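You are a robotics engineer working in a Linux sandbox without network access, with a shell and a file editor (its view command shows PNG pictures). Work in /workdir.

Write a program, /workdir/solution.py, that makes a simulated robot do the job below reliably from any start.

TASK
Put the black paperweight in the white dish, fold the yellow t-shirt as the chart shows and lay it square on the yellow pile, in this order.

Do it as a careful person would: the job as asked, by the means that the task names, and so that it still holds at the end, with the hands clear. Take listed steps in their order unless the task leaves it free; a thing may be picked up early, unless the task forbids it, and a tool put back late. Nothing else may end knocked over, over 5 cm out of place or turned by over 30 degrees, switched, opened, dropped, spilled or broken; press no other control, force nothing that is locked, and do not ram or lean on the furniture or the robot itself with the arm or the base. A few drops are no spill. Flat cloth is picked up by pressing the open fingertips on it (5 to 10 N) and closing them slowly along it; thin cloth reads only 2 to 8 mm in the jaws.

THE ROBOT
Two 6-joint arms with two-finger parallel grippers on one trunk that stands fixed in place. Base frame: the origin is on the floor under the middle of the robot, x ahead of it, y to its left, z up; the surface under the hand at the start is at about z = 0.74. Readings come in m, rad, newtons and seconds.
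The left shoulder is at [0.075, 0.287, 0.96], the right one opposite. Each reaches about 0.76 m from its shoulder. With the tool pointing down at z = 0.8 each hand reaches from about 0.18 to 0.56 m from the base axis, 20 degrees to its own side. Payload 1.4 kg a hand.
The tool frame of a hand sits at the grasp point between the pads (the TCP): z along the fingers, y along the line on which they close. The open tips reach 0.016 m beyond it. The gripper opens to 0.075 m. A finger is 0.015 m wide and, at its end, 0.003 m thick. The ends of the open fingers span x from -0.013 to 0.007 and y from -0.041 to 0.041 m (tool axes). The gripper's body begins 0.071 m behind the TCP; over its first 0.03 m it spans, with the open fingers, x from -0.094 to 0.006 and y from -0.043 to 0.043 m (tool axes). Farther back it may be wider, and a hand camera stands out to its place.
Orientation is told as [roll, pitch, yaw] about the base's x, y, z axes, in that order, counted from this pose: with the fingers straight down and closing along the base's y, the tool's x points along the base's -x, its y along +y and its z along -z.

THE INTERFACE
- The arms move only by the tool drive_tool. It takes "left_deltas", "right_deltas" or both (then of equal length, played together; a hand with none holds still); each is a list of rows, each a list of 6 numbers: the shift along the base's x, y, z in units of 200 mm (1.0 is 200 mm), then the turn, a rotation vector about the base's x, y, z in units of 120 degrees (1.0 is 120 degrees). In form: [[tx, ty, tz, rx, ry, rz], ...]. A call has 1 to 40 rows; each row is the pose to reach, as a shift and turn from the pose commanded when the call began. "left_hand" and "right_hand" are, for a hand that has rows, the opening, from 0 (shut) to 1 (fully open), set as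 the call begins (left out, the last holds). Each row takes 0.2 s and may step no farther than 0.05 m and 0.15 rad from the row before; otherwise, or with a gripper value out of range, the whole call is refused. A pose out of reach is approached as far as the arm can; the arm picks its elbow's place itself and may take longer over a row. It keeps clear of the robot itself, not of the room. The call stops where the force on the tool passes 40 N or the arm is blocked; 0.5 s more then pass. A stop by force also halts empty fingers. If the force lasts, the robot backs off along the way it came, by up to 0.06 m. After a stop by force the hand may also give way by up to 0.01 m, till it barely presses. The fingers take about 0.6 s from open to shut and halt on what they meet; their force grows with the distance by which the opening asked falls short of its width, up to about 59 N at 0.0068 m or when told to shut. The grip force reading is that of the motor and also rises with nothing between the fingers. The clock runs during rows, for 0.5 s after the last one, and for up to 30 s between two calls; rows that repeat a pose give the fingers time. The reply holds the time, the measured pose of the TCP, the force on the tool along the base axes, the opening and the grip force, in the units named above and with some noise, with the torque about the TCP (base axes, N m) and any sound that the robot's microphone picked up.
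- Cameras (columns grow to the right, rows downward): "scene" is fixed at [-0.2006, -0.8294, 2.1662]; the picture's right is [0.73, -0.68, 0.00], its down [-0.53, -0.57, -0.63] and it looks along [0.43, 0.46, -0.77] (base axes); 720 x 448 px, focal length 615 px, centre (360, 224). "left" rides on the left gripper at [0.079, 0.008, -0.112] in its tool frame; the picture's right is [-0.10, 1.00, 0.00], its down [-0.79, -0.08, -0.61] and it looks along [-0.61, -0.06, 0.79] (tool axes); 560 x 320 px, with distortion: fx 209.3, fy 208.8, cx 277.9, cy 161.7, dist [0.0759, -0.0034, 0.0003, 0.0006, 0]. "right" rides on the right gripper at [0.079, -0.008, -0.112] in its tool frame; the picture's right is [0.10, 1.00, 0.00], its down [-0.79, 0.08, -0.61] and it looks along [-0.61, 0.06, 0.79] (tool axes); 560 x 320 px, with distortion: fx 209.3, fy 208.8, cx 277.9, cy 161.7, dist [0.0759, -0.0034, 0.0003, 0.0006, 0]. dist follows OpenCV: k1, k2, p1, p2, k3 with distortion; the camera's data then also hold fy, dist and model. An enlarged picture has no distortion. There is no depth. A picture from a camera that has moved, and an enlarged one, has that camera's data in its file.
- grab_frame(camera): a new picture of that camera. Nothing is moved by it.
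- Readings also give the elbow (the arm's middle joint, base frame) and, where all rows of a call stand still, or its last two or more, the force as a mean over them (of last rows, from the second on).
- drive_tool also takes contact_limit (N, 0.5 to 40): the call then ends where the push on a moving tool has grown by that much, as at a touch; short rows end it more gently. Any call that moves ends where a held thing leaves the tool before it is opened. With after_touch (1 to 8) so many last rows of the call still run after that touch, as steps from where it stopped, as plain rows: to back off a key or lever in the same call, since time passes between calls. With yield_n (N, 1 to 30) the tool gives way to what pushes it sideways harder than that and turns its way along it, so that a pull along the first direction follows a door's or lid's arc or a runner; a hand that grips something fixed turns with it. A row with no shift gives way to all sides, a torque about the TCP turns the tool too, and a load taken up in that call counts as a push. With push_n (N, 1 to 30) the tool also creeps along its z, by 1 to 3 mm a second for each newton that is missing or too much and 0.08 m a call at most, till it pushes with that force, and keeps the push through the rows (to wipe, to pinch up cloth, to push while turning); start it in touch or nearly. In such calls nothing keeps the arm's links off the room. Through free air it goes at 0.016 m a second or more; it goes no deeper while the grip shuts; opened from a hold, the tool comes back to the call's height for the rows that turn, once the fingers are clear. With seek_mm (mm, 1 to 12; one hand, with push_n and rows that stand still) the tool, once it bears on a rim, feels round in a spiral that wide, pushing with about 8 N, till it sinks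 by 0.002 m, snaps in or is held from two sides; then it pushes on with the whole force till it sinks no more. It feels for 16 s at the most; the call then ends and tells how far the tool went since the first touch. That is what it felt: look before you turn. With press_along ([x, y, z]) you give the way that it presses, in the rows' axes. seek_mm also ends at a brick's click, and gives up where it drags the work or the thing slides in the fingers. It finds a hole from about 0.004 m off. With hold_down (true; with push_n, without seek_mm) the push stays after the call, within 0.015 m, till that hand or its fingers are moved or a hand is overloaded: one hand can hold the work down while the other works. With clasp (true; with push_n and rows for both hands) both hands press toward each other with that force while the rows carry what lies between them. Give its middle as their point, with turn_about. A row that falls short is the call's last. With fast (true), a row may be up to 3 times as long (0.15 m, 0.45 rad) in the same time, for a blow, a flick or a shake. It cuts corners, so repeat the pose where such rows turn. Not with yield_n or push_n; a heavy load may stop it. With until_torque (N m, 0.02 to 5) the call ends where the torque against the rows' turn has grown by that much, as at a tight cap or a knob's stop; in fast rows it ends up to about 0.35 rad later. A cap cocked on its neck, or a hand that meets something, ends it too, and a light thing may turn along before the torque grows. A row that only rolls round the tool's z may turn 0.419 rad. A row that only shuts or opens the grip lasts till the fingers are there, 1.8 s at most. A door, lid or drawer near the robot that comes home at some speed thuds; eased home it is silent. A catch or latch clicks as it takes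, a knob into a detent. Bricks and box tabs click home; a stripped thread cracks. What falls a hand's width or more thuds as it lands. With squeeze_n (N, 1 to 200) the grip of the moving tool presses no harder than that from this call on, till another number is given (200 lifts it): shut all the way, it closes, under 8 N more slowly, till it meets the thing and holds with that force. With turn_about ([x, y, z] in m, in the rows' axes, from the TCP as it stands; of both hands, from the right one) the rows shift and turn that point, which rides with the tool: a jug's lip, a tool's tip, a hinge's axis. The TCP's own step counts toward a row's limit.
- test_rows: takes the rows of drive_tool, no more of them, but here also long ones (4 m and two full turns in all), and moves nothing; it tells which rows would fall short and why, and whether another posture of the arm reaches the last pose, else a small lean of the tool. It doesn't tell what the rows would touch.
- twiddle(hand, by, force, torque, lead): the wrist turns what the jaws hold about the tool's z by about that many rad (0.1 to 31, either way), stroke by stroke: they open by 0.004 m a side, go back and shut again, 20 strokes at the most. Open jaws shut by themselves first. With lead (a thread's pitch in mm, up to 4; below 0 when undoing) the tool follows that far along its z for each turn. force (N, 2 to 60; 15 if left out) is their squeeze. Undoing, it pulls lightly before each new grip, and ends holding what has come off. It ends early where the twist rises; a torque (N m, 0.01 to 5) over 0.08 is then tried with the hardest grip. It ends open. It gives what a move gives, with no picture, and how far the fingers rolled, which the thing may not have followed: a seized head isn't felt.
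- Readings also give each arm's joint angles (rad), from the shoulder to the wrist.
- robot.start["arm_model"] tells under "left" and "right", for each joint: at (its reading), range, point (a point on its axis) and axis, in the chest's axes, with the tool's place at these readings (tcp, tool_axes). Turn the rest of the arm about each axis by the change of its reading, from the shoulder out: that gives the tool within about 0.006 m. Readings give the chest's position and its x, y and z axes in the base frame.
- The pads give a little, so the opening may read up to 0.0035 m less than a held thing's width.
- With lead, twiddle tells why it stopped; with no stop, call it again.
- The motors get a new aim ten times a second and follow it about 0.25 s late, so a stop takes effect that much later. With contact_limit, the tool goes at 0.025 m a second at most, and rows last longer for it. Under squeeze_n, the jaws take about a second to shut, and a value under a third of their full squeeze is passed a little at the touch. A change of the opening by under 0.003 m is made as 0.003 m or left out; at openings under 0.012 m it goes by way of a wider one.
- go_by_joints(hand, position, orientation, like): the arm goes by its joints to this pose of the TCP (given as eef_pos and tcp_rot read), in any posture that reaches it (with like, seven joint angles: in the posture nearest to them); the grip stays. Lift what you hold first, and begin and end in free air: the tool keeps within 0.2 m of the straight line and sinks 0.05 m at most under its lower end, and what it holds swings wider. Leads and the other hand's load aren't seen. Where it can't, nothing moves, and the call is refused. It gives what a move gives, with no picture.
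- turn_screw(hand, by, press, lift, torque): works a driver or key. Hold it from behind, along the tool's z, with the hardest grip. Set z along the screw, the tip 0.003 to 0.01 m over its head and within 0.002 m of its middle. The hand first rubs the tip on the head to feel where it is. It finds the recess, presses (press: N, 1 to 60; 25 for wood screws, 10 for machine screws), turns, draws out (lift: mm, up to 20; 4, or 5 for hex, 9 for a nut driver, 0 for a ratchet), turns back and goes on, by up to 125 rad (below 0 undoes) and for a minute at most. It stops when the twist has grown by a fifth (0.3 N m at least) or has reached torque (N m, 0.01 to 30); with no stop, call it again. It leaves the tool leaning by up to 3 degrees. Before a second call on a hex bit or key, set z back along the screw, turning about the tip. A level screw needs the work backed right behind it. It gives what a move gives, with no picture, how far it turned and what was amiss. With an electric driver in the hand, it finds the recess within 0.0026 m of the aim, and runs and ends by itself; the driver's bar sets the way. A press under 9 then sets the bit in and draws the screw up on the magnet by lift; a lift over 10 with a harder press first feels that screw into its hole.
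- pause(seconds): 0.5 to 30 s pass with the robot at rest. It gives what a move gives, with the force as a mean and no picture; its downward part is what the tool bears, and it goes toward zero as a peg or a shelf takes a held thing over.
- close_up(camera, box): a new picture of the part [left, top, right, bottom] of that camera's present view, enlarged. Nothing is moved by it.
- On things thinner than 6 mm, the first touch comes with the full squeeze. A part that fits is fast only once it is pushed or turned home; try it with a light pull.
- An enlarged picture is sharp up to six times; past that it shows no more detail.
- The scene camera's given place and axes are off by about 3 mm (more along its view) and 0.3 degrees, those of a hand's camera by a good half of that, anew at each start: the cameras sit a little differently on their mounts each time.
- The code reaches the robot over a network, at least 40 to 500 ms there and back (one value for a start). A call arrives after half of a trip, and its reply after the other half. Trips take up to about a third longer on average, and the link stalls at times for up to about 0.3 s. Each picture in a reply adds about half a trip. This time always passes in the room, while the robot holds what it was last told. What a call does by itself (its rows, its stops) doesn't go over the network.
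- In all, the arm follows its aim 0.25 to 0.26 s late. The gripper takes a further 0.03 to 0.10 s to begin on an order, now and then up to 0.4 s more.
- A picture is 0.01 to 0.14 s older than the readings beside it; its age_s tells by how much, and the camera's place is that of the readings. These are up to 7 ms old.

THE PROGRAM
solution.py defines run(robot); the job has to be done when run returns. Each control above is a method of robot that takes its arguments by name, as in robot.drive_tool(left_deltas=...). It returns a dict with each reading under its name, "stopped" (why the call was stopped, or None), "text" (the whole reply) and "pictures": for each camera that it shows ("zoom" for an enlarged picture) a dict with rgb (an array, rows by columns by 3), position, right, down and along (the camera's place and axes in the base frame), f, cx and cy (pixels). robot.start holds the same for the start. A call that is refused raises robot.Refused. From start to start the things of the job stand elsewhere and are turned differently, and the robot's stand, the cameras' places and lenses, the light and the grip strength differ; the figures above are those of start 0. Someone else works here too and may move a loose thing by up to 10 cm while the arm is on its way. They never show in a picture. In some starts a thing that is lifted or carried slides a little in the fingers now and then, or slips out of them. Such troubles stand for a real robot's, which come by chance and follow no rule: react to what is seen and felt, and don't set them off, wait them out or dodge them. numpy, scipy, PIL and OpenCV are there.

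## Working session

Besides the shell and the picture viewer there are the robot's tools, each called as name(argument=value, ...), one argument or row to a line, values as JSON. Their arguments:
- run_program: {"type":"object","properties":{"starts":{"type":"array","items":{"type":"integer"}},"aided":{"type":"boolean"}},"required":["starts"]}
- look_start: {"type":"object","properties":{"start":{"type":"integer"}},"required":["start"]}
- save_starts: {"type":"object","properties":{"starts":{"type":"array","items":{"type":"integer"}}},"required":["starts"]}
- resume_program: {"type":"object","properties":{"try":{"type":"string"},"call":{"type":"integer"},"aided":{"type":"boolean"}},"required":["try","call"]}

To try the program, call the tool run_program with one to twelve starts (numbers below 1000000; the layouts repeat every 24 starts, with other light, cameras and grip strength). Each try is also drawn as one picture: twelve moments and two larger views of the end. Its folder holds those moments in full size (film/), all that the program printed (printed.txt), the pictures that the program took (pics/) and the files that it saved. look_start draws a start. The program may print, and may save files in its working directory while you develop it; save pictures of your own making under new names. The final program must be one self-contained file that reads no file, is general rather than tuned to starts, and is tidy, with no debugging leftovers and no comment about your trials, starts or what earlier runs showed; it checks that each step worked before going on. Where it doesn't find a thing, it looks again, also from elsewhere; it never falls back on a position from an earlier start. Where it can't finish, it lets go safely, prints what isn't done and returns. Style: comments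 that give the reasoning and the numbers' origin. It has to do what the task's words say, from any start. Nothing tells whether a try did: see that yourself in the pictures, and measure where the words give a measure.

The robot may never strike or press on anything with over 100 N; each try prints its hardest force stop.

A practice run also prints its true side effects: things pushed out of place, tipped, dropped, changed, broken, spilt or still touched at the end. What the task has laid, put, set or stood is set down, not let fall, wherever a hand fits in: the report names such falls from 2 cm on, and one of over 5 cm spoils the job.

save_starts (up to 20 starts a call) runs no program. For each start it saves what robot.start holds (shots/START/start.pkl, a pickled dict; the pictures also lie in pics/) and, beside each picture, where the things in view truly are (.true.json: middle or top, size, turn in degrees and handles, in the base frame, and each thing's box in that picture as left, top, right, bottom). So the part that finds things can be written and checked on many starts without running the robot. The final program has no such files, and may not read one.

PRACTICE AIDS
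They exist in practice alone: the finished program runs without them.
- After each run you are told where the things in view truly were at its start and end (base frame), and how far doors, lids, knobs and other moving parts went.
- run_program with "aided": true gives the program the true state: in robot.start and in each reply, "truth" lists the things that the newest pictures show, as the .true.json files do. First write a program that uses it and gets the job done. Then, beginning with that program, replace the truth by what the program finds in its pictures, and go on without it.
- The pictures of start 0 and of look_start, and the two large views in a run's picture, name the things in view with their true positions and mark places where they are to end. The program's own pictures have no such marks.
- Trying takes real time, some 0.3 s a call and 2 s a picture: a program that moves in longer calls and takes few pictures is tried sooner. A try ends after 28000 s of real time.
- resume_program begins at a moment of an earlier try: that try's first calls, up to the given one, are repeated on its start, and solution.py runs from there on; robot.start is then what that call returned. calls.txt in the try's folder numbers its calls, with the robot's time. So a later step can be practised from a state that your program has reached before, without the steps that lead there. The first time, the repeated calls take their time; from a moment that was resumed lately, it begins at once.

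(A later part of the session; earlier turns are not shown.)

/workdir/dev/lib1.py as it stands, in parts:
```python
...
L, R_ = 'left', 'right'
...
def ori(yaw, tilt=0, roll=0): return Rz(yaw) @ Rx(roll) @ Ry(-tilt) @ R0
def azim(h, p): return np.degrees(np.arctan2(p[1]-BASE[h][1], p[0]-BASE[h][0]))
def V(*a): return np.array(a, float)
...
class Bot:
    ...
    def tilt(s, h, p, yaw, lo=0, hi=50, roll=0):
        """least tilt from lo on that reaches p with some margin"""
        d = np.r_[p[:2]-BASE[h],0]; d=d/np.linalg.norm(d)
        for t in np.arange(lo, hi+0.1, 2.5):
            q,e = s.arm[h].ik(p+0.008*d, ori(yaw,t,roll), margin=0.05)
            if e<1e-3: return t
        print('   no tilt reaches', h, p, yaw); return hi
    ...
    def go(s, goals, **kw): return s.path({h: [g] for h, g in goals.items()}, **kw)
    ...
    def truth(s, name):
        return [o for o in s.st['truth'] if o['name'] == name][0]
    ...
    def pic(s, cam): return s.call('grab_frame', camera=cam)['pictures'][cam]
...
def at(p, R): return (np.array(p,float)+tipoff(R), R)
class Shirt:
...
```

View /tmp/sheet.png

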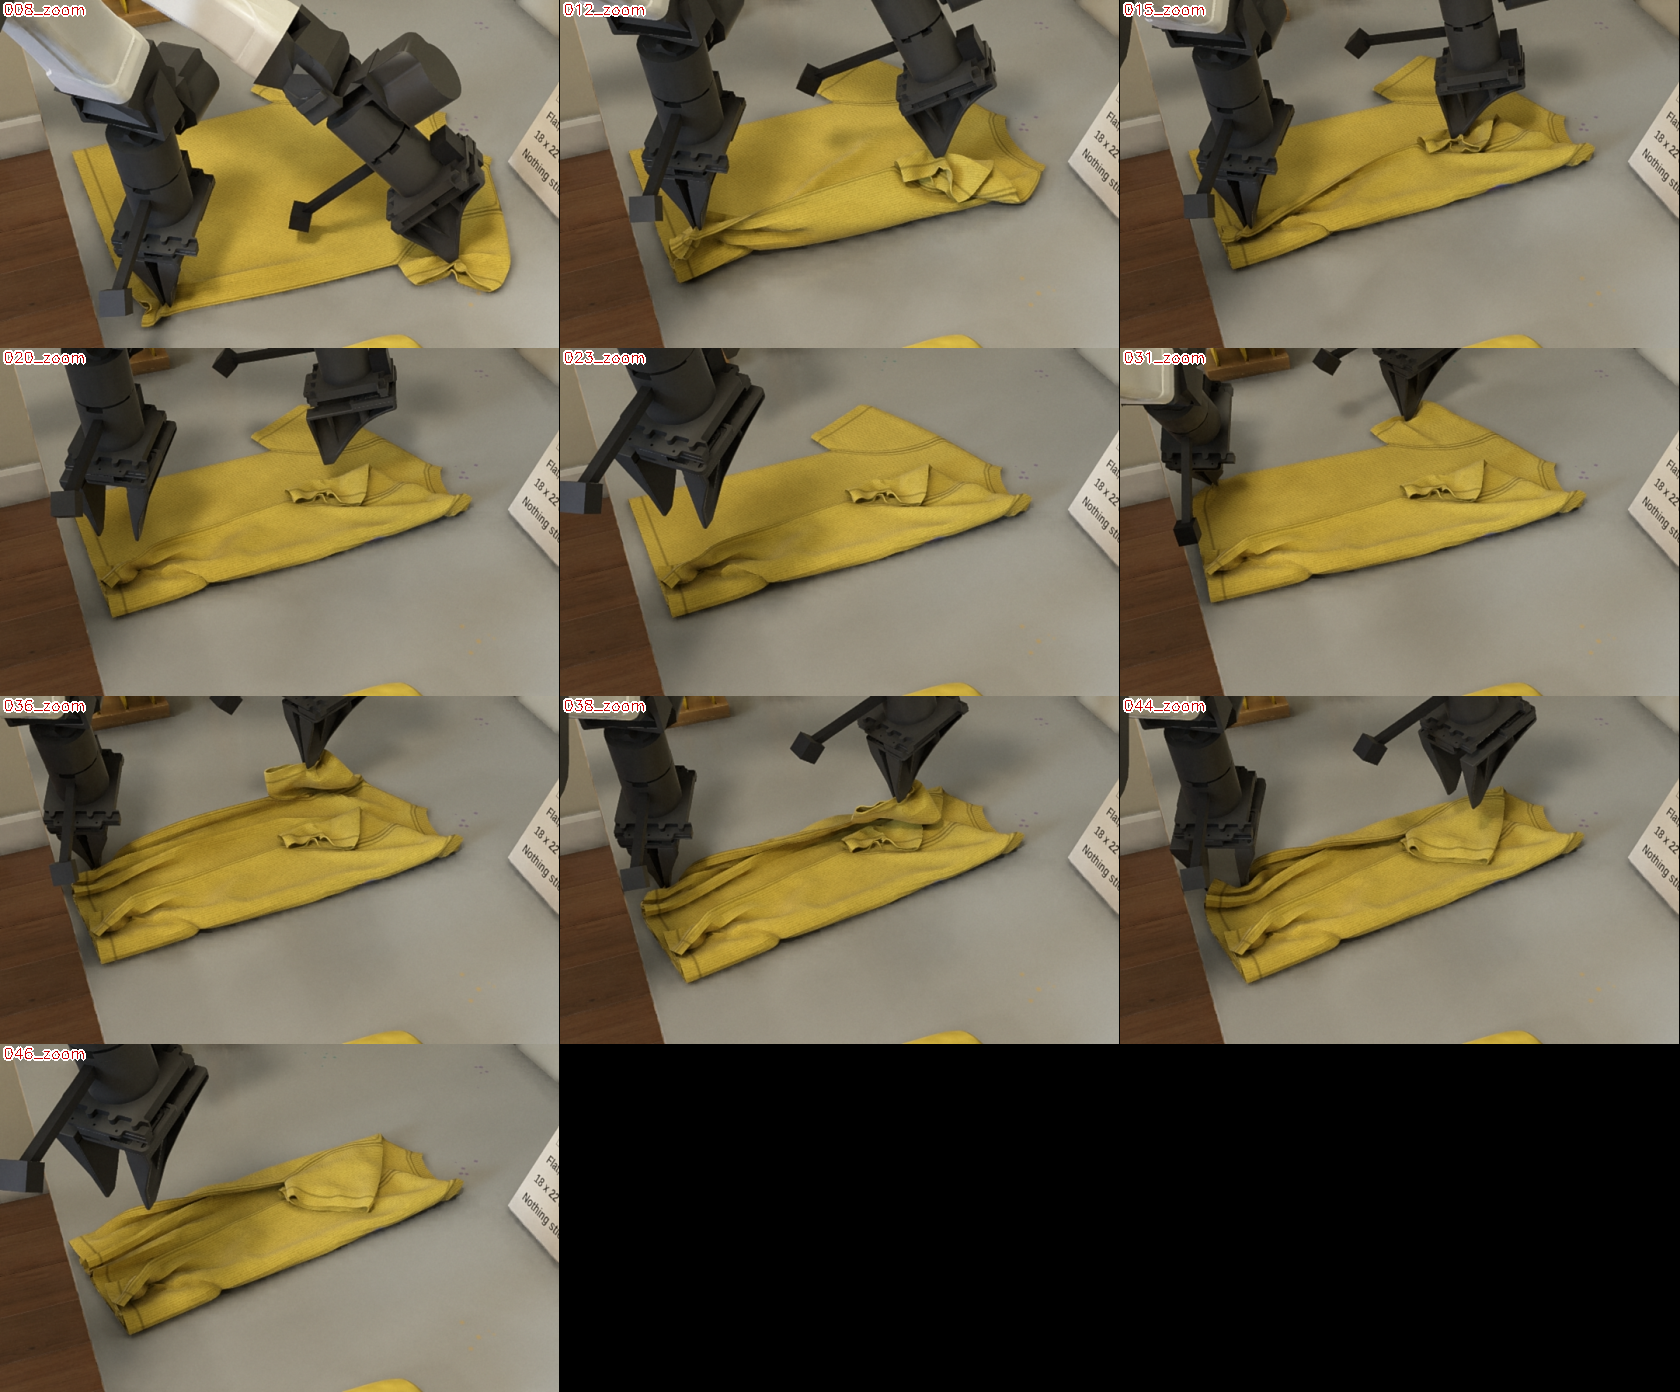

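```bash
cd /workdir; cat > dev/e5.py <<'EOF'
def rec(b,tag):
    for h in (L,R_):
        st=b.st
        b.data.append(dict(tag=tag,h=h,cp=list(b.cmd[h][0]),cR=b.cmd[h][1].tolist(),q=st[h+'_joint angles'],p=st[h+'_eef_pos'],r=st[h+'_tcp_rot'],F=st.get(h+'_mean force'),F1=st[h+'_wrist_force'],T=st[h+'_wrist_torque'],text=st['text'] if ('reach' in st['text'] or st['stopped']) else '',t=st['time']))
def run(robot):
    b = Bot(robot)
    rng=np.random.default_rng(1)
    for i in range(26):
        g={}
        for h,sg in ((L,1),(R_,-1)):
            p=V(rng.uniform(0.3,0.58),sg*rng.uniform(0.14,0.3),rng.uniform(0.87,0.95))
            yaw=azim(h,p)+rng.uniform(-50,50)
            if h==L: yaw=min(yaw,30)
            else: yaw=max(yaw,-30)
            t=b.tilt(h,p,yaw,lo=rng.uniform(0,25))
            g[h]=(p,ori(yaw,t,rng.uniform(-10,10)))
        b.go(g,step=0.04,hold=3,tag='free'); rec(b,'free')
        if i%3==0: b.pic(L); b.pic(R_)
    # press on bare table, right arm, right of the pile
    S=Shirt(b.truth('yellow t-shirt')); P=b.truth('folded yellow t-shirt')['centre']
    y=P[1]-0.15
    for x,t in ((S.o[0]+0.12,0),(S.o[0]+0.2,25)):
        b.go({R_:at(V(x,y+0.02,0.87),ori(0,t))},grip=0.2,step=0.04,hold=1,tag='ab'); rec(b,'free')
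        b.go({R_:at(V(x,y,0.8),ori(0,t))},step=0.04,hold=1,tag='ab'); rec(b,'free')
        for z in (0.76,0.745,0.735,0.725,0.715,0.705,0.715,0.725,0.735,0.745,0.76,0.85):
            b.go({R_:at(V(x,y,z),ori(0,t))},step=0.02,hold=3,tag=f'press {z}'); rec(b,'press')
    json.dump(dict(data=b.data,model=robot.start['arm_model']),open('cal.json','w'))
EOF
cat dev/lib1.py dev/e5.py > solution.py
```

```text
(no output)
```

run_program(
  starts=[5,24,27,4,1,6],
  aided=true,
)

```text
start 5: the program ran to its end; ended at 111 s after 72 calls; force stops 0; side effects: none; picture: runs/009_start5/film.png
truly, at the start (base frame, m): black paperweight middle [0.389, -0.257, 0.794], turned -89.0 degrees; tee dish top [0.652, -0.187, 0.744], turned -100.0 degrees; yellow t-shirt middle [0.512, 0.146, 0.742], its own corners (two of the hem, then the upper outer ends) [[0.28, -0.02, 0.742], [0.281, 0.313, 0.742], [0.628, 0.398, 0.743], [0.626, -0.107, 0.743]], the middle of its top edge [0.715, 0.145, 0.742], 100% lying open; folded yellow t-shirt middle [0.407, -0.259, 0.771], turned -88.0 degrees; folded yellow t-shirt middle [0.405, -0.255, 0.75], turned -90.0 degrees
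truly, at the end (base frame, m): black paperweight middle [0.389, -0.257, 0.794], turned -89.0 degrees; tee dish top [0.652, -0.187, 0.744], turned -100.0 degrees; yellow t-shirt middle [0.512, 0.146, 0.742], its own corners (two of the hem, then the upper outer ends) [[0.28, -0.02, 0.742], [0.281, 0.313, 0.742], [0.628, 0.398, 0.743], [0.626, -0.107, 0.743]], the middle of its top edge [0.715, 0.145, 0.742], 100% lying open; folded yellow t-shirt middle [0.407, -0.259, 0.771], turned -88.0 degrees; folded yellow t-shirt middle [0.405, -0.255, 0.75], turned -90.0 degrees; white dish middle [0.652, -0.187, 0.748], turned -100.0 degrees; tote lid middle [0.545, -0.725, 0.886], turned 180.0 degrees; storage tote middle [0.545, -0.725, 0.737], turned 180.0 degrees; divider block middle [0.4, 0.58, 0.75], turned -90.0 degrees; folding chart middle [0.836, -0.196, 0.873], turned -92.0 degrees; tote lid middle [0.545, -0.725, 0.589], turned 180.0 degrees
0.9 -0. ] F=[-2.9, 0.6, 17.4] o=0.0149
[53] press 0.715 t=82.9 w=97 r p=[0.4012, -0.4112, 0.7548] e=[ 4. -2. 24.] er=[-0.5 -0.9 -0. ] F=[-2.2, 1.1, 12.2] o=0.0149
[54] press 0.725 t=84.2 w=99 r p=[0.4011, -0.411, 0.7551] e=[ 4. -2. 14.] er=[-0.5 -0.9 -0. ] F=[0.1, -0.1, 8.5] o=0.0149
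[55] press 0.735 t=85.6 w=100 r p=[0.401, -0.4109, 0.7556] e=[ 4. -2.  5.] er=[-0.4 -0.9 -0. ] F=[1.0, -0.1, 4.0] o=0.0149
[56] press 0.745 t=87.0 w=102 r p=[0.3972, -0.4094, 0.7568] e=[-0. -0. -4.] er=[-0.2 -0.   0. ] F=[1.1, -0.1, -1.0] o=0.0149
[57] press 0.76 t=88.3 w=103 r p=[0.3904, -0.4072, 0.7652] e=[ -7.   2. -11.] er=[ 0.2  1.6 -0. ] F=[0.9, 0.2, -1.1] o=0.0149
[58] press 0.85 t=90.5 w=106 r p=[0.3949, -0.4087, 0.857] e=[-3.  0. -9.] er=[ 0.2  1.5 -0. ] F=[0.7, 0.1, -1.5] o=0.0149
[59] ab t=92.1 w=107 r p=[0.4683, -0.3938, 0.8762] e=[-3. -5. -7.] er=[-0.5  1.7 -0. ] F=[2.8, -1.2, -0.6] o=0.0149
[60] ab t=93.2 w=108 r p=[0.4683, -0.4067, 0.8139] e=[-3.  2.  1.] er=[-0.3  0.4 -0.4] F=[-0.6, 0.1, 1.3] o=0.0149
[61] press 0.76 t=95.0 w=110 r p=[0.4738, -0.4088, 0.7822] e=[3. 0. 9.] er=[-0.6 -0.7 -0.3] F=[0.6, 0.3, 0.6] o=0.0149
[62] press 0.745 t=96.4 w=112 r p=[0.4744, -0.4089, 0.7671] e=[3. 0. 9.] er=[-0.6 -0.6 -0.3] F=[0.3, 0.7, 1.5] o=0.0149
[63] press 0.735 t=97.8 w=113 r p=[0.4762, -0.4092, 0.758] e=[ 5. -0. 10.] er=[-0.6 -0.8 -0.2] F=[0.3, 0.4, 1.9] o=0.0149
[64] press 0.725 t=99.1 w=114 r p=[0.4771, -0.4097, 0.7549] e=[ 6. -1. 17.] er=[-0.6 -1.1 -0.2] F=[-2.9, -0.4, 9.3] o=0.0149
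[65] press 0.715 t=100.5 w=116 r p=[0.477, -0.41, 0.7544] e=[ 6. -1. 26.] er=[-0.5 -1.1 -0.2] F=[-6.8, 1.9, 14.8] o=0.0149
[66] press 0.705 t=101.9 w=118 r p=[0.4771, -0.4098, 0.7539] e=[ 6. -1. 36.] er=[-0.2 -1.2 -0.3] F=[-9.2, 1.3, 21.4] o=0.0149
[67] press 0.715 t=103.2 w=119 r p=[0.4771, -0.4099, 0.7544] e=[ 6. -1. 26.] er=[-0.1 -1.2 -0.2] F=[-7.7, 1.4, 17.9] o=0.0149
[68] press 0.725 t=104.6 w=120 r p=[0.4771, -0.4101, 0.7549] e=[ 6. -1. 17.] er=[-0.  -1.3 -0.2] F=[-5.1, 1.7, 11.5] o=0.0149
[69] press 0.735 t=106.0 w=121 r p=[0.4773, -0.4097, 0.7555] e=[ 6. -1.  7.] er=[-0.  -1.3 -0.2] F=[0.1, 0.5, 5.8] o=0.0149
[70] press 0.745 t=107.3 w=123 r p=[0.4772, -0.4097, 0.7561] e=[ 6. -1. -2.] er=[-0.  -1.3 -0.2] F=[1.5, 0.7, -0.6] o=0.0149
[71] press 0.76 t=108.7 w=124 r p=[0.4681, -0.4067, 0.7641] e=[-3.  2. -9.] er=[ 0.5  0.7 -0.2] F=[1.1, -0.4, -1.4] o=0.0149
[72] press 0.85 t=110.9 w=125 r p=[0.4668, -0.4056, 0.851] e=[ -4.   3. -12.] er=[ 0.6  1.2 -0.1] F=[-0.5, 0.4, -2.4] o=0.0149

start 24: the program ran to its end; ended at 119 s after 72 calls; force stops 0; side effects: none; picture: runs/009_start24/film.png
truly, at the start (base frame, m): black paperweight middle [0.394, -0.251, 0.794], turned -94.0 degrees; tee dish top [0.63, -0.291, 0.744], turned -110.0 degrees; yellow t-shirt middle [0.498, 0.137, 0.742], its own corners (two of the hem, then the upper outer ends) [[0.277, -0.042, 0.742], [0.257, 0.29, 0.742], [0.598, 0.396, 0.743], [0.627, -0.108, 0.743]], the middle of its top edge [0.701, 0.149, 0.742], 100% lying open; folded yellow t-shirt middle [0.411, -0.255, 0.771], turned -92.0 degrees; folded yellow t-shirt middle [0.41, -0.254, 0.75], turned -95.0 degrees; white dish middle [0.63, -0.291, 0.748], turned -110.0 degrees
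truly, at the end (base frame, m): black paperweight middle [0.394, -0.251, 0.794], turned -94.0 degrees; tee dish top [0.63, -0.291, 0.744], turned -110.0 degrees; yellow t-shirt middle [0.498, 0.137, 0.742], its own corners (two of the hem, then the upper outer ends) [[0.277, -0.042, 0.742], [0.257, 0.29, 0.742], [0.598, 0.396, 0.743], [0.627, -0.108, 0.743]], the middle of its top edge [0.701, 0.149, 0.742], 100% lying open; folded yellow t-shirt middle [0.411, -0.255, 0.771], turned -92.0 degrees; folded yellow t-shirt middle [0.41, -0.254, 0.75], turned -95.0 degrees; white dish middle [0.63, -0.291, 0.748], turned -110.0 degrees; tote lid middle [0.545, -0.725, 0.886], turned 180.0 degrees; storage tote middle [0.545, -0.725, 0.737], turned 180.0 degrees; cup divider middle [0.399, 0.58, 0.778], turned -90.0 degrees; tote lid middle [0.545, -0.725, 0.589], turned 180.0 degrees
[-0.8 -0.5 -0.2] F=[-3.4, 1.3, 18.0] o=0.015
[53] press 0.715 t=89.1 w=104 r p=[0.3883, -0.4078, 0.7549] e=[ 4. -3. 24.] er=[-0.8 -0.6 -0.2] F=[-0.5, 1.0, 14.6] o=0.015
[54] press 0.725 t=90.6 w=106 r p=[0.3885, -0.407, 0.7552] e=[ 5. -2. 14.] er=[-0.8 -0.6 -0.2] F=[1.4, -0.1, 9.7] o=0.015
[55] press 0.735 t=92.1 w=108 r p=[0.3884, -0.4073, 0.7556] e=[ 4. -2.  5.] er=[-0.8 -0.6 -0.2] F=[1.8, 0.2, 3.5] o=0.015
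[56] press 0.745 t=93.5 w=109 r p=[0.3879, -0.4075, 0.756] e=[ 4. -2. -5.] er=[-0.8 -0.5 -0.2] F=[2.8, -0.7, -0.2] o=0.015
[57] press 0.76 t=95.0 w=110 r p=[0.3805, -0.4053, 0.7687] e=[-4. -0. -7.] er=[-0.4  1.  -0.2] F=[0.7, -0.5, -0.9] o=0.015
[58] press 0.85 t=97.3 w=113 r p=[0.3797, -0.4052, 0.8572] e=[-4. -0. -9.] er=[-0.2  1.5 -0.3] F=[0.8, -0.5, -1.6] o=0.015
[59] ab t=99.0 w=114 r p=[0.456, -0.3899, 0.8773] e=[-2. -5. -6.] er=[-0.6  1.6  0.2] F=[3.8, -1.6, 0.0] o=0.015
[60] ab t=100.3 w=116 r p=[0.456, -0.4069, 0.8171] e=[-2. -2.  4.] er=[-0.3  0.3 -0.4] F=[0.2, -0.1, 0.7] o=0.015
[61] press 0.76 t=102.2 w=118 r p=[0.4601, -0.4073, 0.7817] e=[ 3. -2.  8.] er=[-0.6 -0.7 -0.2] F=[-0.4, -0.4, 0.7] o=0.015
[62] press 0.745 t=103.7 w=119 r p=[0.4603, -0.4074, 0.7664] e=[ 3. -2.  8.] er=[-0.6 -0.7 -0.3] F=[0.1, 0.4, 1.5] o=0.015
[63] press 0.735 t=105.1 w=120 r p=[0.4624, -0.4079, 0.7568] e=[ 5. -3.  9.] er=[-0.6 -1.  -0.2] F=[0.4, 0.6, 0.5] o=0.015
[64] press 0.725 t=106.6 w=121 r p=[0.4632, -0.4081, 0.753] e=[ 6. -3. 15.] er=[-0.7 -1.1 -0.2] F=[-2.3, 0.8, 8.0] o=0.015
[65] press 0.715 t=108.1 w=123 r p=[0.4632, -0.4083, 0.7525] e=[ 6. -3. 24.] er=[-0.7 -1.1 -0.2] F=[-5.8, 2.1, 14.1] o=0.015
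[66] press 0.705 t=109.5 w=124 r p=[0.4633, -0.4083, 0.752] e=[ 6. -3. 34.] er=[-0.7 -1.1 -0.2] F=[-9.7, 2.5, 21.7] o=0.015
[67] press 0.715 t=111.0 w=125 r p=[0.4633, -0.4083, 0.7524] e=[ 6. -3. 24.] er=[-0.7 -1.1 -0.2] F=[-6.5, 2.0, 17.3] o=0.015
[68] press 0.725 t=112.5 w=126 r p=[0.4632, -0.4085, 0.753] e=[ 6. -3. 15.] er=[-0.6 -1.1 -0.2] F=[-3.0, 1.0, 10.7] o=0.015
[69] press 0.735 t=113.9 w=128 r p=[0.4632, -0.4089, 0.7535] e=[ 6. -4.  5.] er=[-0.6 -1.1 -0.3] F=[-1.0, 0.5, 4.4] o=0.015
[70] press 0.745 t=115.4 w=129 r p=[0.4629, -0.4089, 0.754] e=[ 5. -4. -4.] er=[-0.6 -1.1 -0.3] F=[1.7, 0.1, -0.7] o=0.015
[71] press 0.76 t=116.9 w=130 r p=[0.4527, -0.4056, 0.7634] e=[ -5.  -1. -10.] er=[ 0.   1.1 -0.3] F=[0.3, 0.8, -1.9] o=0.015
[72] press 0.85 t=119.2 w=132 r p=[0.4552, -0.4056, 0.8533] e=[ -2.  -1. -10.] er=[ 0.   1.  -0.2] F=[1.0, -0.4, -1.1] o=0.015

start 27: the program ran to its end; ended at 118 s after 72 calls; force stops 0; side effects: none; picture: runs/009_start27/film.png
truly, at the start (base frame, m): black paperweight middle [0.343, -0.277, 0.794], turned -95.0 degrees; tee dish top [0.623, -0.18, 0.744], turned -86.0 degrees; yellow t-shirt middle [0.441, 0.171, 0.742], its own corners (two of the hem, then the upper outer ends) [[0.206, 0.01, 0.742], [0.214, 0.342, 0.742], [0.562, 0.42, 0.743], [0.55, -0.084, 0.743]], the middle of its top edge [0.644, 0.166, 0.742], 100% lying open; folded yellow t-shirt middle [0.36, -0.282, 0.771], turned -94.0 degrees; folded yellow t-shirt middle [0.359, -0.282, 0.75], turned -96.0 degrees; tote lid middle [0.495, -0.725, 0.886], turned 180.0 degrees; storage tote middle [0.495, -0.725, 0.737], turned 180.0 degrees
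truly, at the end (base frame, m): black paperweight middle [0.343, -0.277, 0.794], turned -95.0 degrees; tee dish top [0.623, -0.18, 0.744], turned -86.0 degrees; yellow t-shirt middle [0.441, 0.171, 0.742], its own corners (two of the hem, then the upper outer ends) [[0.206, 0.01, 0.742], [0.214, 0.342, 0.742], [0.562, 0.42, 0.743], [0.55, -0.084, 0.743]], the middle of its top edge [0.644, 0.166, 0.742], 100% lying open; folded yellow t-shirt middle [0.36, -0.282, 0.771], turned -94.0 degrees; folded yellow t-shirt middle [0.359, -0.282, 0.75], turned -96.0 degrees; tote lid middle [0.495, -0.725, 0.886], turned 180.0 degrees; storage tote middle [0.495, -0.725, 0.737], turned 180.0 degrees; white dish middle [0.623, -0.18, 0.748], turned -86.0 degrees; cup divider middle [0.389, 0.58, 0.778], turned -90.0 degrees; cup divider middle [0.349, 0.58, 0.778], turned -90.0 degrees; cup divider middle [0.309, 0.58, 0.778], turned -90.0 degrees; divider block middle [0.35, 0.58, 0.75], turned -90.0 degrees; tote lid middle [0.495, -0.725, 0.589], turned 180.0 degrees; blank panel middle [0.51, 0.64, 0.818], turned -90.0 degrees
. 34.] er=[-0.5 -0.2 -0.2] F=[-2.1, 2.0, 26.1] o=0.015
[53] press 0.715 t=88.2 w=102 r p=[0.3323, -0.434, 0.755] e=[ 5. -2. 24.] er=[-0.5 -0.2 -0.2] F=[-0.4, 1.5, 19.2] o=0.015
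[54] press 0.725 t=89.7 w=104 r p=[0.3322, -0.4338, 0.7554] e=[ 5. -2. 14.] er=[-0.5 -0.3 -0.2] F=[2.3, 0.7, 11.9] o=0.015
[55] press 0.735 t=91.1 w=106 r p=[0.3324, -0.4333, 0.7558] e=[ 5. -1.  5.] er=[-0.5 -0.3 -0.1] F=[3.4, -0.4, 5.4] o=0.015
[56] press 0.745 t=92.5 w=107 r p=[0.332, -0.433, 0.7564] e=[ 5. -1. -5.] er=[-0.4 -0.3 -0.1] F=[2.8, -0.8, -1.0] o=0.015
[57] press 0.76 t=94.0 w=109 r p=[0.3259, -0.4303, 0.7703] e=[-1.  2. -6.] er=[ 0.   0.7 -0. ] F=[1.0, -0.4, -0.4] o=0.015
[58] press 0.85 t=96.3 w=112 r p=[0.3238, -0.4293, 0.8577] e=[-3.  3. -8.] er=[ 0.2  1.2 -0.2] F=[0.0, 0.3, -0.8] o=0.015
[59] ab t=98.0 w=113 r p=[0.398, -0.4164, 0.8808] e=[-3. -4. -2.] er=[-0.3  1.4  0.2] F=[1.8, -2.2, -0.4] o=0.015
[60] ab t=99.2 w=114 r p=[0.3986, -0.4315, 0.8176] e=[-2.  0.  4.] er=[-0.2  0.5 -0.4] F=[-0.5, 0.8, 0.6] o=0.015
[61] press 0.76 t=101.1 w=117 r p=[0.404, -0.4339, 0.7803] e=[ 3. -2.  7.] er=[-0.6 -0.5 -0.2] F=[-0.1, 0.6, 1.1] o=0.015
[62] press 0.745 t=102.5 w=118 r p=[0.4024, -0.4329, 0.7636] e=[ 2. -1.  5.] er=[-0.5 -0.3 -0.1] F=[0.1, 0.4, 1.4] o=0.015
[63] press 0.735 t=103.9 w=119 r p=[0.4013, -0.4325, 0.754] e=[ 1. -1.  6.] er=[-0.4 -0.1 -0.1] F=[-1.0, 0.4, 3.5] o=0.015
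[64] press 0.725 t=105.4 w=120 r p=[0.4015, -0.432, 0.7535] e=[ 1. -0. 15.] er=[-0.4 -0.1 -0.1] F=[-3.6, 1.7, 13.6] o=0.015
[65] press 0.715 t=106.8 w=122 r p=[0.4015, -0.432, 0.753] e=[ 1. -0. 25.] er=[-0.1 -0.3 -0. ] F=[-8.1, 2.0, 22.7] o=0.015
[66] press 0.705 t=108.2 w=123 r p=[0.4011, -0.4316, 0.7517] e=[ 1.  0. 33.] er=[ 0.3 -0.2 -0.1] F=[-12.3, 2.5, 31.8] o=0.015
[67] press 0.715 t=109.7 w=124 r p=[0.4017, -0.4319, 0.7528] e=[ 1.  0. 25.] er=[ 0.2 -0.4 -0. ] F=[-11.1, 1.5, 27.5] o=0.015
[68] press 0.725 t=111.2 w=125 r p=[0.4015, -0.4321, 0.7533] e=[ 1. -0. 15.] er=[ 0.3 -0.4 -0. ] F=[-6.8, 1.8, 16.8] o=0.015
[69] press 0.735 t=112.6 w=127 r p=[0.4015, -0.4321, 0.7539] e=[ 1. -0.  6.] er=[ 0.3 -0.4 -0. ] F=[-3.5, 0.6, 7.4] o=0.015
[70] press 0.745 t=114.1 w=128 r p=[0.4014, -0.432, 0.7544] e=[ 1. -0. -4.] er=[ 0.3 -0.4 -0. ] F=[1.1, 0.1, 0.0] o=0.015
[71] press 0.76 t=115.5 w=130 r p=[0.3951, -0.4296, 0.7648] e=[-5.  2. -8.] er=[ 0.8  0.9 -0.1] F=[-0.2, 0.0, -1.4] o=0.015
[72] press 0.85 t=117.8 w=131 r p=[0.3975, -0.4299, 0.8553] e=[-3.  2. -8.] er=[0.7 0.7 0. ] F=[0.1, 0.1, -0.4] o=0.015

start 4: the program ran to its end; ended at 128 s after 72 calls; force stops 1, the hardest at 40 N; side effects: none; picture: runs/009_start4/film.png
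truly, at the start (base frame, m): black paperweight middle [0.335, -0.295, 0.794], turned -90.0 degrees; tee dish top [0.564, -0.333, 0.744], turned -71.0 degrees; yellow t-shirt middle [0.447, 0.089, 0.742], its own corners (two of the hem, then the upper outer ends) [[0.217, -0.08, 0.742], [0.214, 0.253, 0.742], [0.56, 0.342, 0.743], [0.564, -0.163, 0.743]], the middle of its top edge [0.65, 0.091, 0.742], 100% lying open; folded yellow t-shirt middle [0.353, -0.298, 0.771], turned -89.0 degrees; folded yellow t-shirt middle [0.352, -0.295, 0.75], turned -91.0 degrees; white dish middle [0.564, -0.333, 0.748], turned -71.0 degrees; folding chart middle [0.762, -0.267, 0.873], turned -91.0 degrees
truly, at the end (base frame, m): black paperweight middle [0.335, -0.295, 0.794], turned -90.0 degrees; tee dish top [0.564, -0.333, 0.744], turned -71.0 degrees; yellow t-shirt middle [0.447, 0.089, 0.742], its own corners (two of the hem, then the upper outer ends) [[0.217, -0.08, 0.742], [0.214, 0.253, 0.742], [0.56, 0.342, 0.743], [0.564, -0.163, 0.743]], the middle of its top edge [0.65, 0.091, 0.742], 100% lying open; folded yellow t-shirt middle [0.353, -0.298, 0.771], turned -89.0 degrees; folded yellow t-shirt middle [0.352, -0.295, 0.75], turned -91.0 degrees; white dish middle [0.564, -0.333, 0.748], turned -71.0 degrees; cup divider middle [0.349, 0.53, 0.778], turned -90.0 degrees; cup divider middle [0.389, 0.53, 0.778], turned -90.0 degrees; cup divider middle [0.309, 0.53, 0.778], turned -90.0 degrees; divider block middle [0.35, 0.53, 0.75], turned -90.0 degrees; tote lid middle [0.495, -0.775, 0.886], turned 180.0 degrees; storage tote middle [0.495, -0.775, 0.737], turned 180.0 degrees; blank panel middle [0.51, 0.59, 0.818], turned -90.0 degrees; folding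 chart middle [0.762, -0.267, 0.873], turned -91.0 degrees; panel rest middle [0.51, 0.59, 0.757], turned -90.0 degrees; tote lid middle [0.495, -0.775, 0.589], turned 180.0 degrees
=111 r p=[0.3387, -0.4501, 0.7553] e=[ 6. -2. 14.] er=[-1.  -0.7 -0.2] F=[0.2, 1.5, 11.7] o=0.0143
[55] press 0.735 t=98.9 w=112 r p=[0.3386, -0.4501, 0.7556] e=[ 6. -2.  5.] er=[-1.  -0.7 -0.2] F=[2.2, -0.1, 4.9] o=0.0143
[56] press 0.745 t=100.5 w=114 r p=[0.3358, -0.4488, 0.7566] e=[ 3. -1. -4.] er=[-0.6 -0.1 -0.2] F=[2.1, 0.0, -0.2] o=0.0146
[57] press 0.76 t=102.0 w=115 r p=[0.3286, -0.4456, 0.7686] e=[-4.  2. -7.] er=[ 0.   1.3 -0.1] F=[0.2, -0.5, -2.0] o=0.0146
[58] press 0.85 t=104.4 w=117 r p=[0.3293, -0.4455, 0.8583] e=[-3.  2. -8.] er=[ 0.1  1.5 -0.1] F=[1.2, 0.1, -1.0] o=0.0146
[59] ab t=106.2 w=119 r p=[0.4032, -0.4328, 0.8796] e=[-3. -5. -4.] er=[-0.5  1.8  0.1] F=[2.5, -2.1, -0.1] o=0.0146
[60] ab t=107.6 w=120 r p=[0.4045, -0.4485, 0.8165] e=[-2. -1.  3.] er=[-0.3  0.8 -0.5] F=[0.5, -0.7, 1.0] o=0.0146
[61] press 0.76 t=109.5 w=122 r p=[0.4096, -0.4507, 0.7809] e=[ 4. -3.  8.] er=[-0.7 -0.4 -0.5] F=[0.2, 0.7, 1.2] o=0.0146
[62] press 0.745 t=111.1 w=123 r p=[0.4098, -0.4509, 0.7655] e=[ 4. -3.  7.] er=[-0.7 -0.4 -0.5] F=[0.2, -0.3, 1.2] o=0.0146
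[63] press 0.735 t=112.7 w=125 r p=[0.4097, -0.4507, 0.7556] e=[ 4. -3.  7.] er=[-0.7 -0.3 -0.5] F=[-0.5, 0.1, 1.2] o=0.0146
[64] press 0.725 t=114.0 w=126 r p=[0.4103, -0.4507, 0.7498] e=[ 4. -3. 12.] er=[-0.6 -0.4 -0.4] F=[-1.7, 0.7, 3.1] o=0.0146 stop=stopped in row 3 (right hand): the force on the tool passed its limit at 40 N (the readings are from after the stop); the commanded pose is now the measured one
[65] press 0.715 t=115.8 w=127 r p=[0.4102, -0.4513, 0.749] e=[ 4. -3. 21.] er=[-0.6 -0.5 -0.5] F=[-5.5, 1.2, 15.9] o=0.0143
[66] press 0.705 t=117.3 w=129 r p=[0.4106, -0.4512, 0.7481] e=[ 5. -3. 30.] er=[-0.5 -0.7 -0.5] F=[-8.2, 3.9, 25.6] o=0.0143
[67] press 0.715 t=118.9 w=130 r p=[0.4108, -0.4507, 0.7485] e=[ 5. -3. 20.] er=[-0.5 -0.7 -0.4] F=[-5.4, 1.8, 18.8] o=0.0143
[68] press 0.725 t=120.5 w=131 r p=[0.4106, -0.4505, 0.7493] e=[ 5. -3. 11.] er=[-0.4 -0.7 -0.3] F=[-2.8, 0.9, 11.6] o=0.0143
[69] press 0.735 t=122.0 w=133 r p=[0.4106, -0.4502, 0.7498] e=[ 5. -2.  2.] er=[-0.4 -0.8 -0.3] F=[0.0, -0.2, 3.5] o=0.0143
[70] press 0.745 t=123.6 w=134 r p=[0.4061, -0.4478, 0.7508] e=[ 0.  0. -7.] er=[ 0.1  0.2 -0.4] F=[2.6, 0.1, -1.2] o=0.0146
[71] press 0.76 t=125.2 w=136 r p=[0.403, -0.4466, 0.7653] e=[-3.  1. -8.] er=[ 0.3  0.6 -0.4] F=[0.0, -0.3, -0.3] o=0.0146
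[72] press 0.85 t=127.6 w=138 r p=[0.4009, -0.4459, 0.8531] e=[ -5.   2. -10.] er=[ 0.5  1.  -0.4] F=[-0.2, -0.1, -2.0] o=0.0146

start 1: the program ran to its end; ended at 114 s after 72 calls; force stops 1, the hardest at 40 N; side effects: none; picture: runs/009_start1/film.png
truly, at the start (base frame, m): black paperweight middle [0.3, -0.251, 0.794], turned -91.0 degrees; tee dish top [0.535, -0.192, 0.744], turned -72.0 degrees; yellow t-shirt middle [0.426, 0.14, 0.742], its own corners (two of the hem, then the upper outer ends) [[0.195, -0.027, 0.742], [0.195, 0.306, 0.742], [0.541, 0.392, 0.743], [0.541, -0.113, 0.743]], the middle of its top edge [0.629, 0.14, 0.742], 100% lying open; folded yellow t-shirt middle [0.318, -0.255, 0.771], turned -90.0 degrees; folded yellow t-shirt middle [0.316, -0.252, 0.75], turned -92.0 degrees; white dish middle [0.535, -0.192, 0.748], turned -72.0 degrees
truly, at the end (base frame, m): black paperweight middle [0.3, -0.251, 0.794], turned -91.0 degrees; tee dish top [0.535, -0.192, 0.744], turned -72.0 degrees; yellow t-shirt middle [0.426, 0.14, 0.742], its own corners (two of the hem, then the upper outer ends) [[0.195, -0.027, 0.742], [0.195, 0.306, 0.742], [0.541, 0.392, 0.743], [0.541, -0.113, 0.743]], the middle of its top edge [0.629, 0.14, 0.742], 100% lying open; folded yellow t-shirt middle [0.318, -0.255, 0.771], turned -90.0 degrees; folded yellow t-shirt middle [0.316, -0.252, 0.75], turned -92.0 degrees; white dish middle [0.535, -0.192, 0.748], turned -72.0 degrees; tote lid middle [0.445, -0.725, 0.886], turned 180.0 degrees; storage tote middle [0.445, -0.725, 0.737], turned 180.0 degrees; cup divider middle [0.339, 0.58, 0.778], turned -90.0 degrees; cup divider middle [0.299, 0.58, 0.778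], turned -90.0 degrees; cup divider middle [0.259, 0.58, 0.778], turned -90.0 degrees; divider block middle [0.3, 0.58, 0.75], turned -90.0 degrees; folding chart middle [0.723, -0.218, 0.873], turned -89.0 degrees; tote lid middle [0.445, -0.725, 0.589], turned 180.0 degrees; blank panel middle [0.46, 0.64, 0.818], turned -90.0 degrees; panel rest middle [0.46, 0.64, 0.757], turned -90.0 degrees
=101 r p=[0.3146, -0.4067, 0.7547] e=[ 3. -2. 14.] er=[-0.7  0.2 -0.2] F=[0.2, 0.2, 11.6] o=0.0149
[55] press 0.735 t=87.8 w=102 r p=[0.3145, -0.4066, 0.7556] e=[ 3. -2.  5.] er=[-0.7  0.2 -0.2] F=[2.0, -0.5, 4.7] o=0.0149
[56] press 0.745 t=89.2 w=104 r p=[0.3128, -0.4059, 0.7573] e=[ 1. -1. -4.] er=[-0.6  0.3 -0.2] F=[2.1, 0.0, -1.2] o=0.0149
[57] press 0.76 t=90.6 w=105 r p=[0.3107, -0.405, 0.7711] e=[-1.  0. -5.] er=[-0.5  0.4 -0.2] F=[2.3, 0.1, -0.2] o=0.0149
[58] press 0.85 t=92.8 w=107 r p=[0.3091, -0.4039, 0.8611] e=[-3.  1. -5.] er=[-0.3  1.  -0.2] F=[-0.2, 0.9, -1.6] o=0.0149
[59] ab t=94.4 w=109 r p=[0.3856, -0.3878, 0.8781] e=[ 0. -3. -5.] er=[-0.7  1.6  0.1] F=[3.7, -0.8, -0.3] o=0.0149
[60] ab t=95.6 w=111 r p=[0.3851, -0.4051, 0.8148] e=[-0. -0.  2.] er=[-0.4  0.4 -0.5] F=[0.2, -0.3, 0.0] o=0.0149
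[61] press 0.76 t=97.4 w=112 r p=[0.3882, -0.406, 0.7783] e=[ 3. -1.  5.] er=[-0.7 -0.5 -0.3] F=[-0.1, 0.9, 1.2] o=0.0149
[62] press 0.745 t=98.8 w=113 r p=[0.3885, -0.4061, 0.7631] e=[ 3. -1.  5.] er=[-0.6 -0.4 -0.3] F=[-0.9, -0.1, 0.9] o=0.0149
[63] press 0.735 t=100.2 w=115 r p=[0.3895, -0.4067, 0.7594] e=[ 4. -2. 11.] er=[-0.7 -0.5 -0.3] F=[-2.5, -0.1, 8.5] o=0.0149
[64] press 0.725 t=101.6 w=116 r p=[0.3893, -0.4067, 0.7582] e=[ 4. -2. 20.] er=[-0.5 -0.6 -0.4] F=[-5.0, 1.6, 17.1] o=0.0149
[65] press 0.715 t=103.0 w=118 r p=[0.3895, -0.4065, 0.7573] e=[ 4. -1. 29.] er=[-0.5 -0.6 -0.3] F=[-9.8, 2.1, 30.5] o=0.0149
[66] press 0.705 t=104.2 w=119 r p=[0.3894, -0.4066, 0.7591] e=[ 4. -2. 41.] er=[-0.3 -0.6 -0.3] F=[-1.6, 1.3, 8.2] o=0.0149 stop=stopped in row 4 (right hand): the force on the tool passed its limit at 40 N (the readings are from after the stop); the commanded pose is now the measured one
[67] press 0.715 t=105.8 w=121 r p=[0.3877, -0.4062, 0.7537] e=[ 2. -1. 25.] er=[-0.1 -0.1 -0.2] F=[-12.3, 3.2, 33.4] o=0.0149
[68] press 0.725 t=107.2 w=122 r p=[0.3896, -0.4074, 0.7577] e=[ 4. -2. 19.] er=[-0.3 -0.6 -0.4] F=[-9.5, 2.4, 27.2] o=0.0149
[69] press 0.735 t=108.6 w=123 r p=[0.3896, -0.4067, 0.7585] e=[ 4. -2. 10.] er=[-0.3 -0.6 -0.4] F=[-4.8, 2.2, 17.0] o=0.0149
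[70] press 0.745 t=110.0 w=124 r p=[0.3894, -0.4073, 0.7596] e=[ 4. -2.  1.] er=[-0.3 -0.6 -0.4] F=[-1.7, 0.1, 7.6] o=0.0149
[71] press 0.76 t=111.4 w=126 r p=[0.383, -0.4046, 0.7623] e=[ -3.   0. -11.] er=[ 0.2  0.8 -0.2] F=[1.6, -0.4, -1.6] o=0.0149
[72] press 0.85 t=113.6 w=127 r p=[0.3808, -0.4027, 0.8499] e=[ -5.   2. -13.] er=[ 0.4  1.3 -0. ] F=[-0.1, -0.1, -2.0] o=0.0149

start 6: the program ran to its end; ended at 127 s after 72 calls; force stops 0; side effects: none; picture: runs/009_start6/film.png
truly, at the start (base frame, m): black paperweight middle [0.339, -0.265, 0.794], turned -93.0 degrees; tee dish top [0.595, -0.228, 0.744], turned -75.0 degrees; yellow t-shirt middle [0.451, 0.155, 0.742], its own corners (two of the hem, then the upper outer ends) [[0.226, -0.019, 0.742], [0.214, 0.313, 0.742], [0.557, 0.411, 0.743], [0.575, -0.093, 0.743]], the middle of its top edge [0.654, 0.162, 0.742], 100% lying open; folded yellow t-shirt middle [0.357, -0.269, 0.771], turned -92.0 degrees; folded yellow t-shirt middle [0.355, -0.268, 0.75], turned -94.0 degrees; white dish middle [0.595, -0.228, 0.748], turned -75.0 degrees
truly, at the end (base frame, m): black paperweight middle [0.339, -0.265, 0.794], turned -93.0 degrees; tee dish top [0.595, -0.228, 0.744], turned -75.0 degrees; yellow t-shirt middle [0.451, 0.155, 0.742], its own corners (two of the hem, then the upper outer ends) [[0.226, -0.019, 0.742], [0.214, 0.313, 0.742], [0.557, 0.411, 0.743], [0.575, -0.093, 0.743]], the middle of its top edge [0.654, 0.162, 0.742], 100% lying open; folded yellow t-shirt middle [0.357, -0.269, 0.771], turned -92.0 degrees; folded yellow t-shirt middle [0.355, -0.268, 0.75], turned -94.0 degrees; white dish middle [0.595, -0.228, 0.748], turned -75.0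 degrees; tote lid middle [0.495, -0.725, 0.886], turned 180.0 degrees; storage tote middle [0.495, -0.725, 0.737], turned 180.0 degrees; tote lid middle [0.495, -0.725, 0.589], turned 180.0 degrees; folding chart middle [0.795, -0.184, 0.873], turned -89.0 degrees
 22.8] o=0.0146
[53] press 0.715 t=94.8 w=110 r p=[0.3413, -0.4226, 0.7546] e=[ 4. -4. 24.] er=[-0.6 -0.1 -0.3] F=[0.7, 0.6, 18.0] o=0.0148
[54] press 0.725 t=96.3 w=111 r p=[0.3414, -0.4222, 0.7552] e=[ 4. -3. 14.] er=[-0.6 -0.1 -0.3] F=[2.2, 0.4, 10.2] o=0.0146
[55] press 0.735 t=97.9 w=113 r p=[0.3413, -0.4223, 0.7561] e=[ 4. -3.  5.] er=[-0.6 -0.1 -0.3] F=[3.4, -1.5, 4.2] o=0.0146
[56] press 0.745 t=99.4 w=115 r p=[0.3393, -0.4214, 0.7565] e=[ 2. -2. -5.] er=[-0.4  0.3 -0.3] F=[3.2, -0.1, -2.1] o=0.0146
[57] press 0.76 t=101.0 w=116 r p=[0.3341, -0.4192, 0.7707] e=[-3. -0. -5.] er=[-0.1  1.2 -0.3] F=[0.5, 0.2, -1.7] o=0.0146
[58] press 0.85 t=103.4 w=118 r p=[0.3327, -0.4178, 0.8567] e=[-4.  1. -9.] er=[ 0.   1.5 -0.3] F=[0.0, -0.2, -1.6] o=0.0146
[59] ab t=105.1 w=120 r p=[0.4071, -0.4027, 0.8776] e=[-3. -4. -6.] er=[-0.6  1.4  0. ] F=[2.5, -0.9, 0.2] o=0.0146
[60] ab t=106.5 w=121 r p=[0.4089, -0.4179, 0.8162] e=[-2.  1.  3.] er=[-0.3  0.4 -0.7] F=[0.2, 0.2, 0.7] o=0.0146
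[61] press 0.76 t=108.4 w=123 r p=[0.4136, -0.4209, 0.7807] e=[ 3. -2.  7.] er=[-0.6 -0.5 -0.6] F=[-0.3, 0.1, 1.8] o=0.0146
[62] press 0.745 t=110.0 w=124 r p=[0.4132, -0.4205, 0.7637] e=[ 3. -1.  5.] er=[-0.5 -0.5 -0.5] F=[0.1, -0.6, 1.3] o=0.0146
[63] press 0.735 t=111.5 w=125 r p=[0.4134, -0.4205, 0.7568] e=[ 3. -1.  9.] er=[-0.7 -0.6 -0.5] F=[-1.4, 0.4, 6.0] o=0.0146
[64] press 0.725 t=113.1 w=127 r p=[0.4132, -0.4209, 0.756] e=[ 3. -2. 18.] er=[-0.7 -0.6 -0.6] F=[-4.2, 2.0, 14.0] o=0.0146
[65] press 0.715 t=114.7 w=128 r p=[0.4133, -0.4209, 0.7555] e=[ 3. -2. 27.] er=[-0.7 -0.6 -0.6] F=[-8.5, 2.3, 22.5] o=0.0146
[66] press 0.705 t=116.2 w=130 r p=[0.4126, -0.4204, 0.7533] e=[ 2. -1. 35.] er=[-0.5 -0.3 -0.5] F=[-14.9, 3.4, 31.9] o=0.0146
[67] press 0.715 t=117.8 w=132 r p=[0.4134, -0.4201, 0.7552] e=[ 3. -1. 27.] er=[-0.5 -0.6 -0.5] F=[-10.1, 3.0, 25.0] o=0.0146
[68] press 0.725 t=119.4 w=134 r p=[0.4134, -0.4205, 0.756] e=[ 3. -1. 18.] er=[-0.5 -0.6 -0.6] F=[-7.1, 1.9, 16.9] o=0.0146
[69] press 0.735 t=120.9 w=135 r p=[0.4139, -0.4196, 0.7568] e=[ 3. -1.  9.] er=[-0.5 -0.6 -0.5] F=[-3.8, 1.2, 8.2] o=0.0146
[70] press 0.745 t=122.5 w=136 r p=[0.4138, -0.4198, 0.7575] e=[ 3. -1. -1.] er=[-0.5 -0.6 -0.4] F=[0.2, -0.6, 1.3] o=0.0146
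[71] press 0.76 t=124.0 w=138 r p=[0.4071, -0.4165, 0.7649] e=[-3.  3. -8.] er=[ 0.1  1.1 -0.4] F=[-0.1, 0.1, -1.3] o=0.0146
[72] press 0.85 t=126.4 w=140 r p=[0.4075, -0.4176, 0.8536] e=[ -3.   1. -10.] er=[ 0.1  1.  -0.6] F=[0.3, -0.2, -1.5] o=0.0146
```

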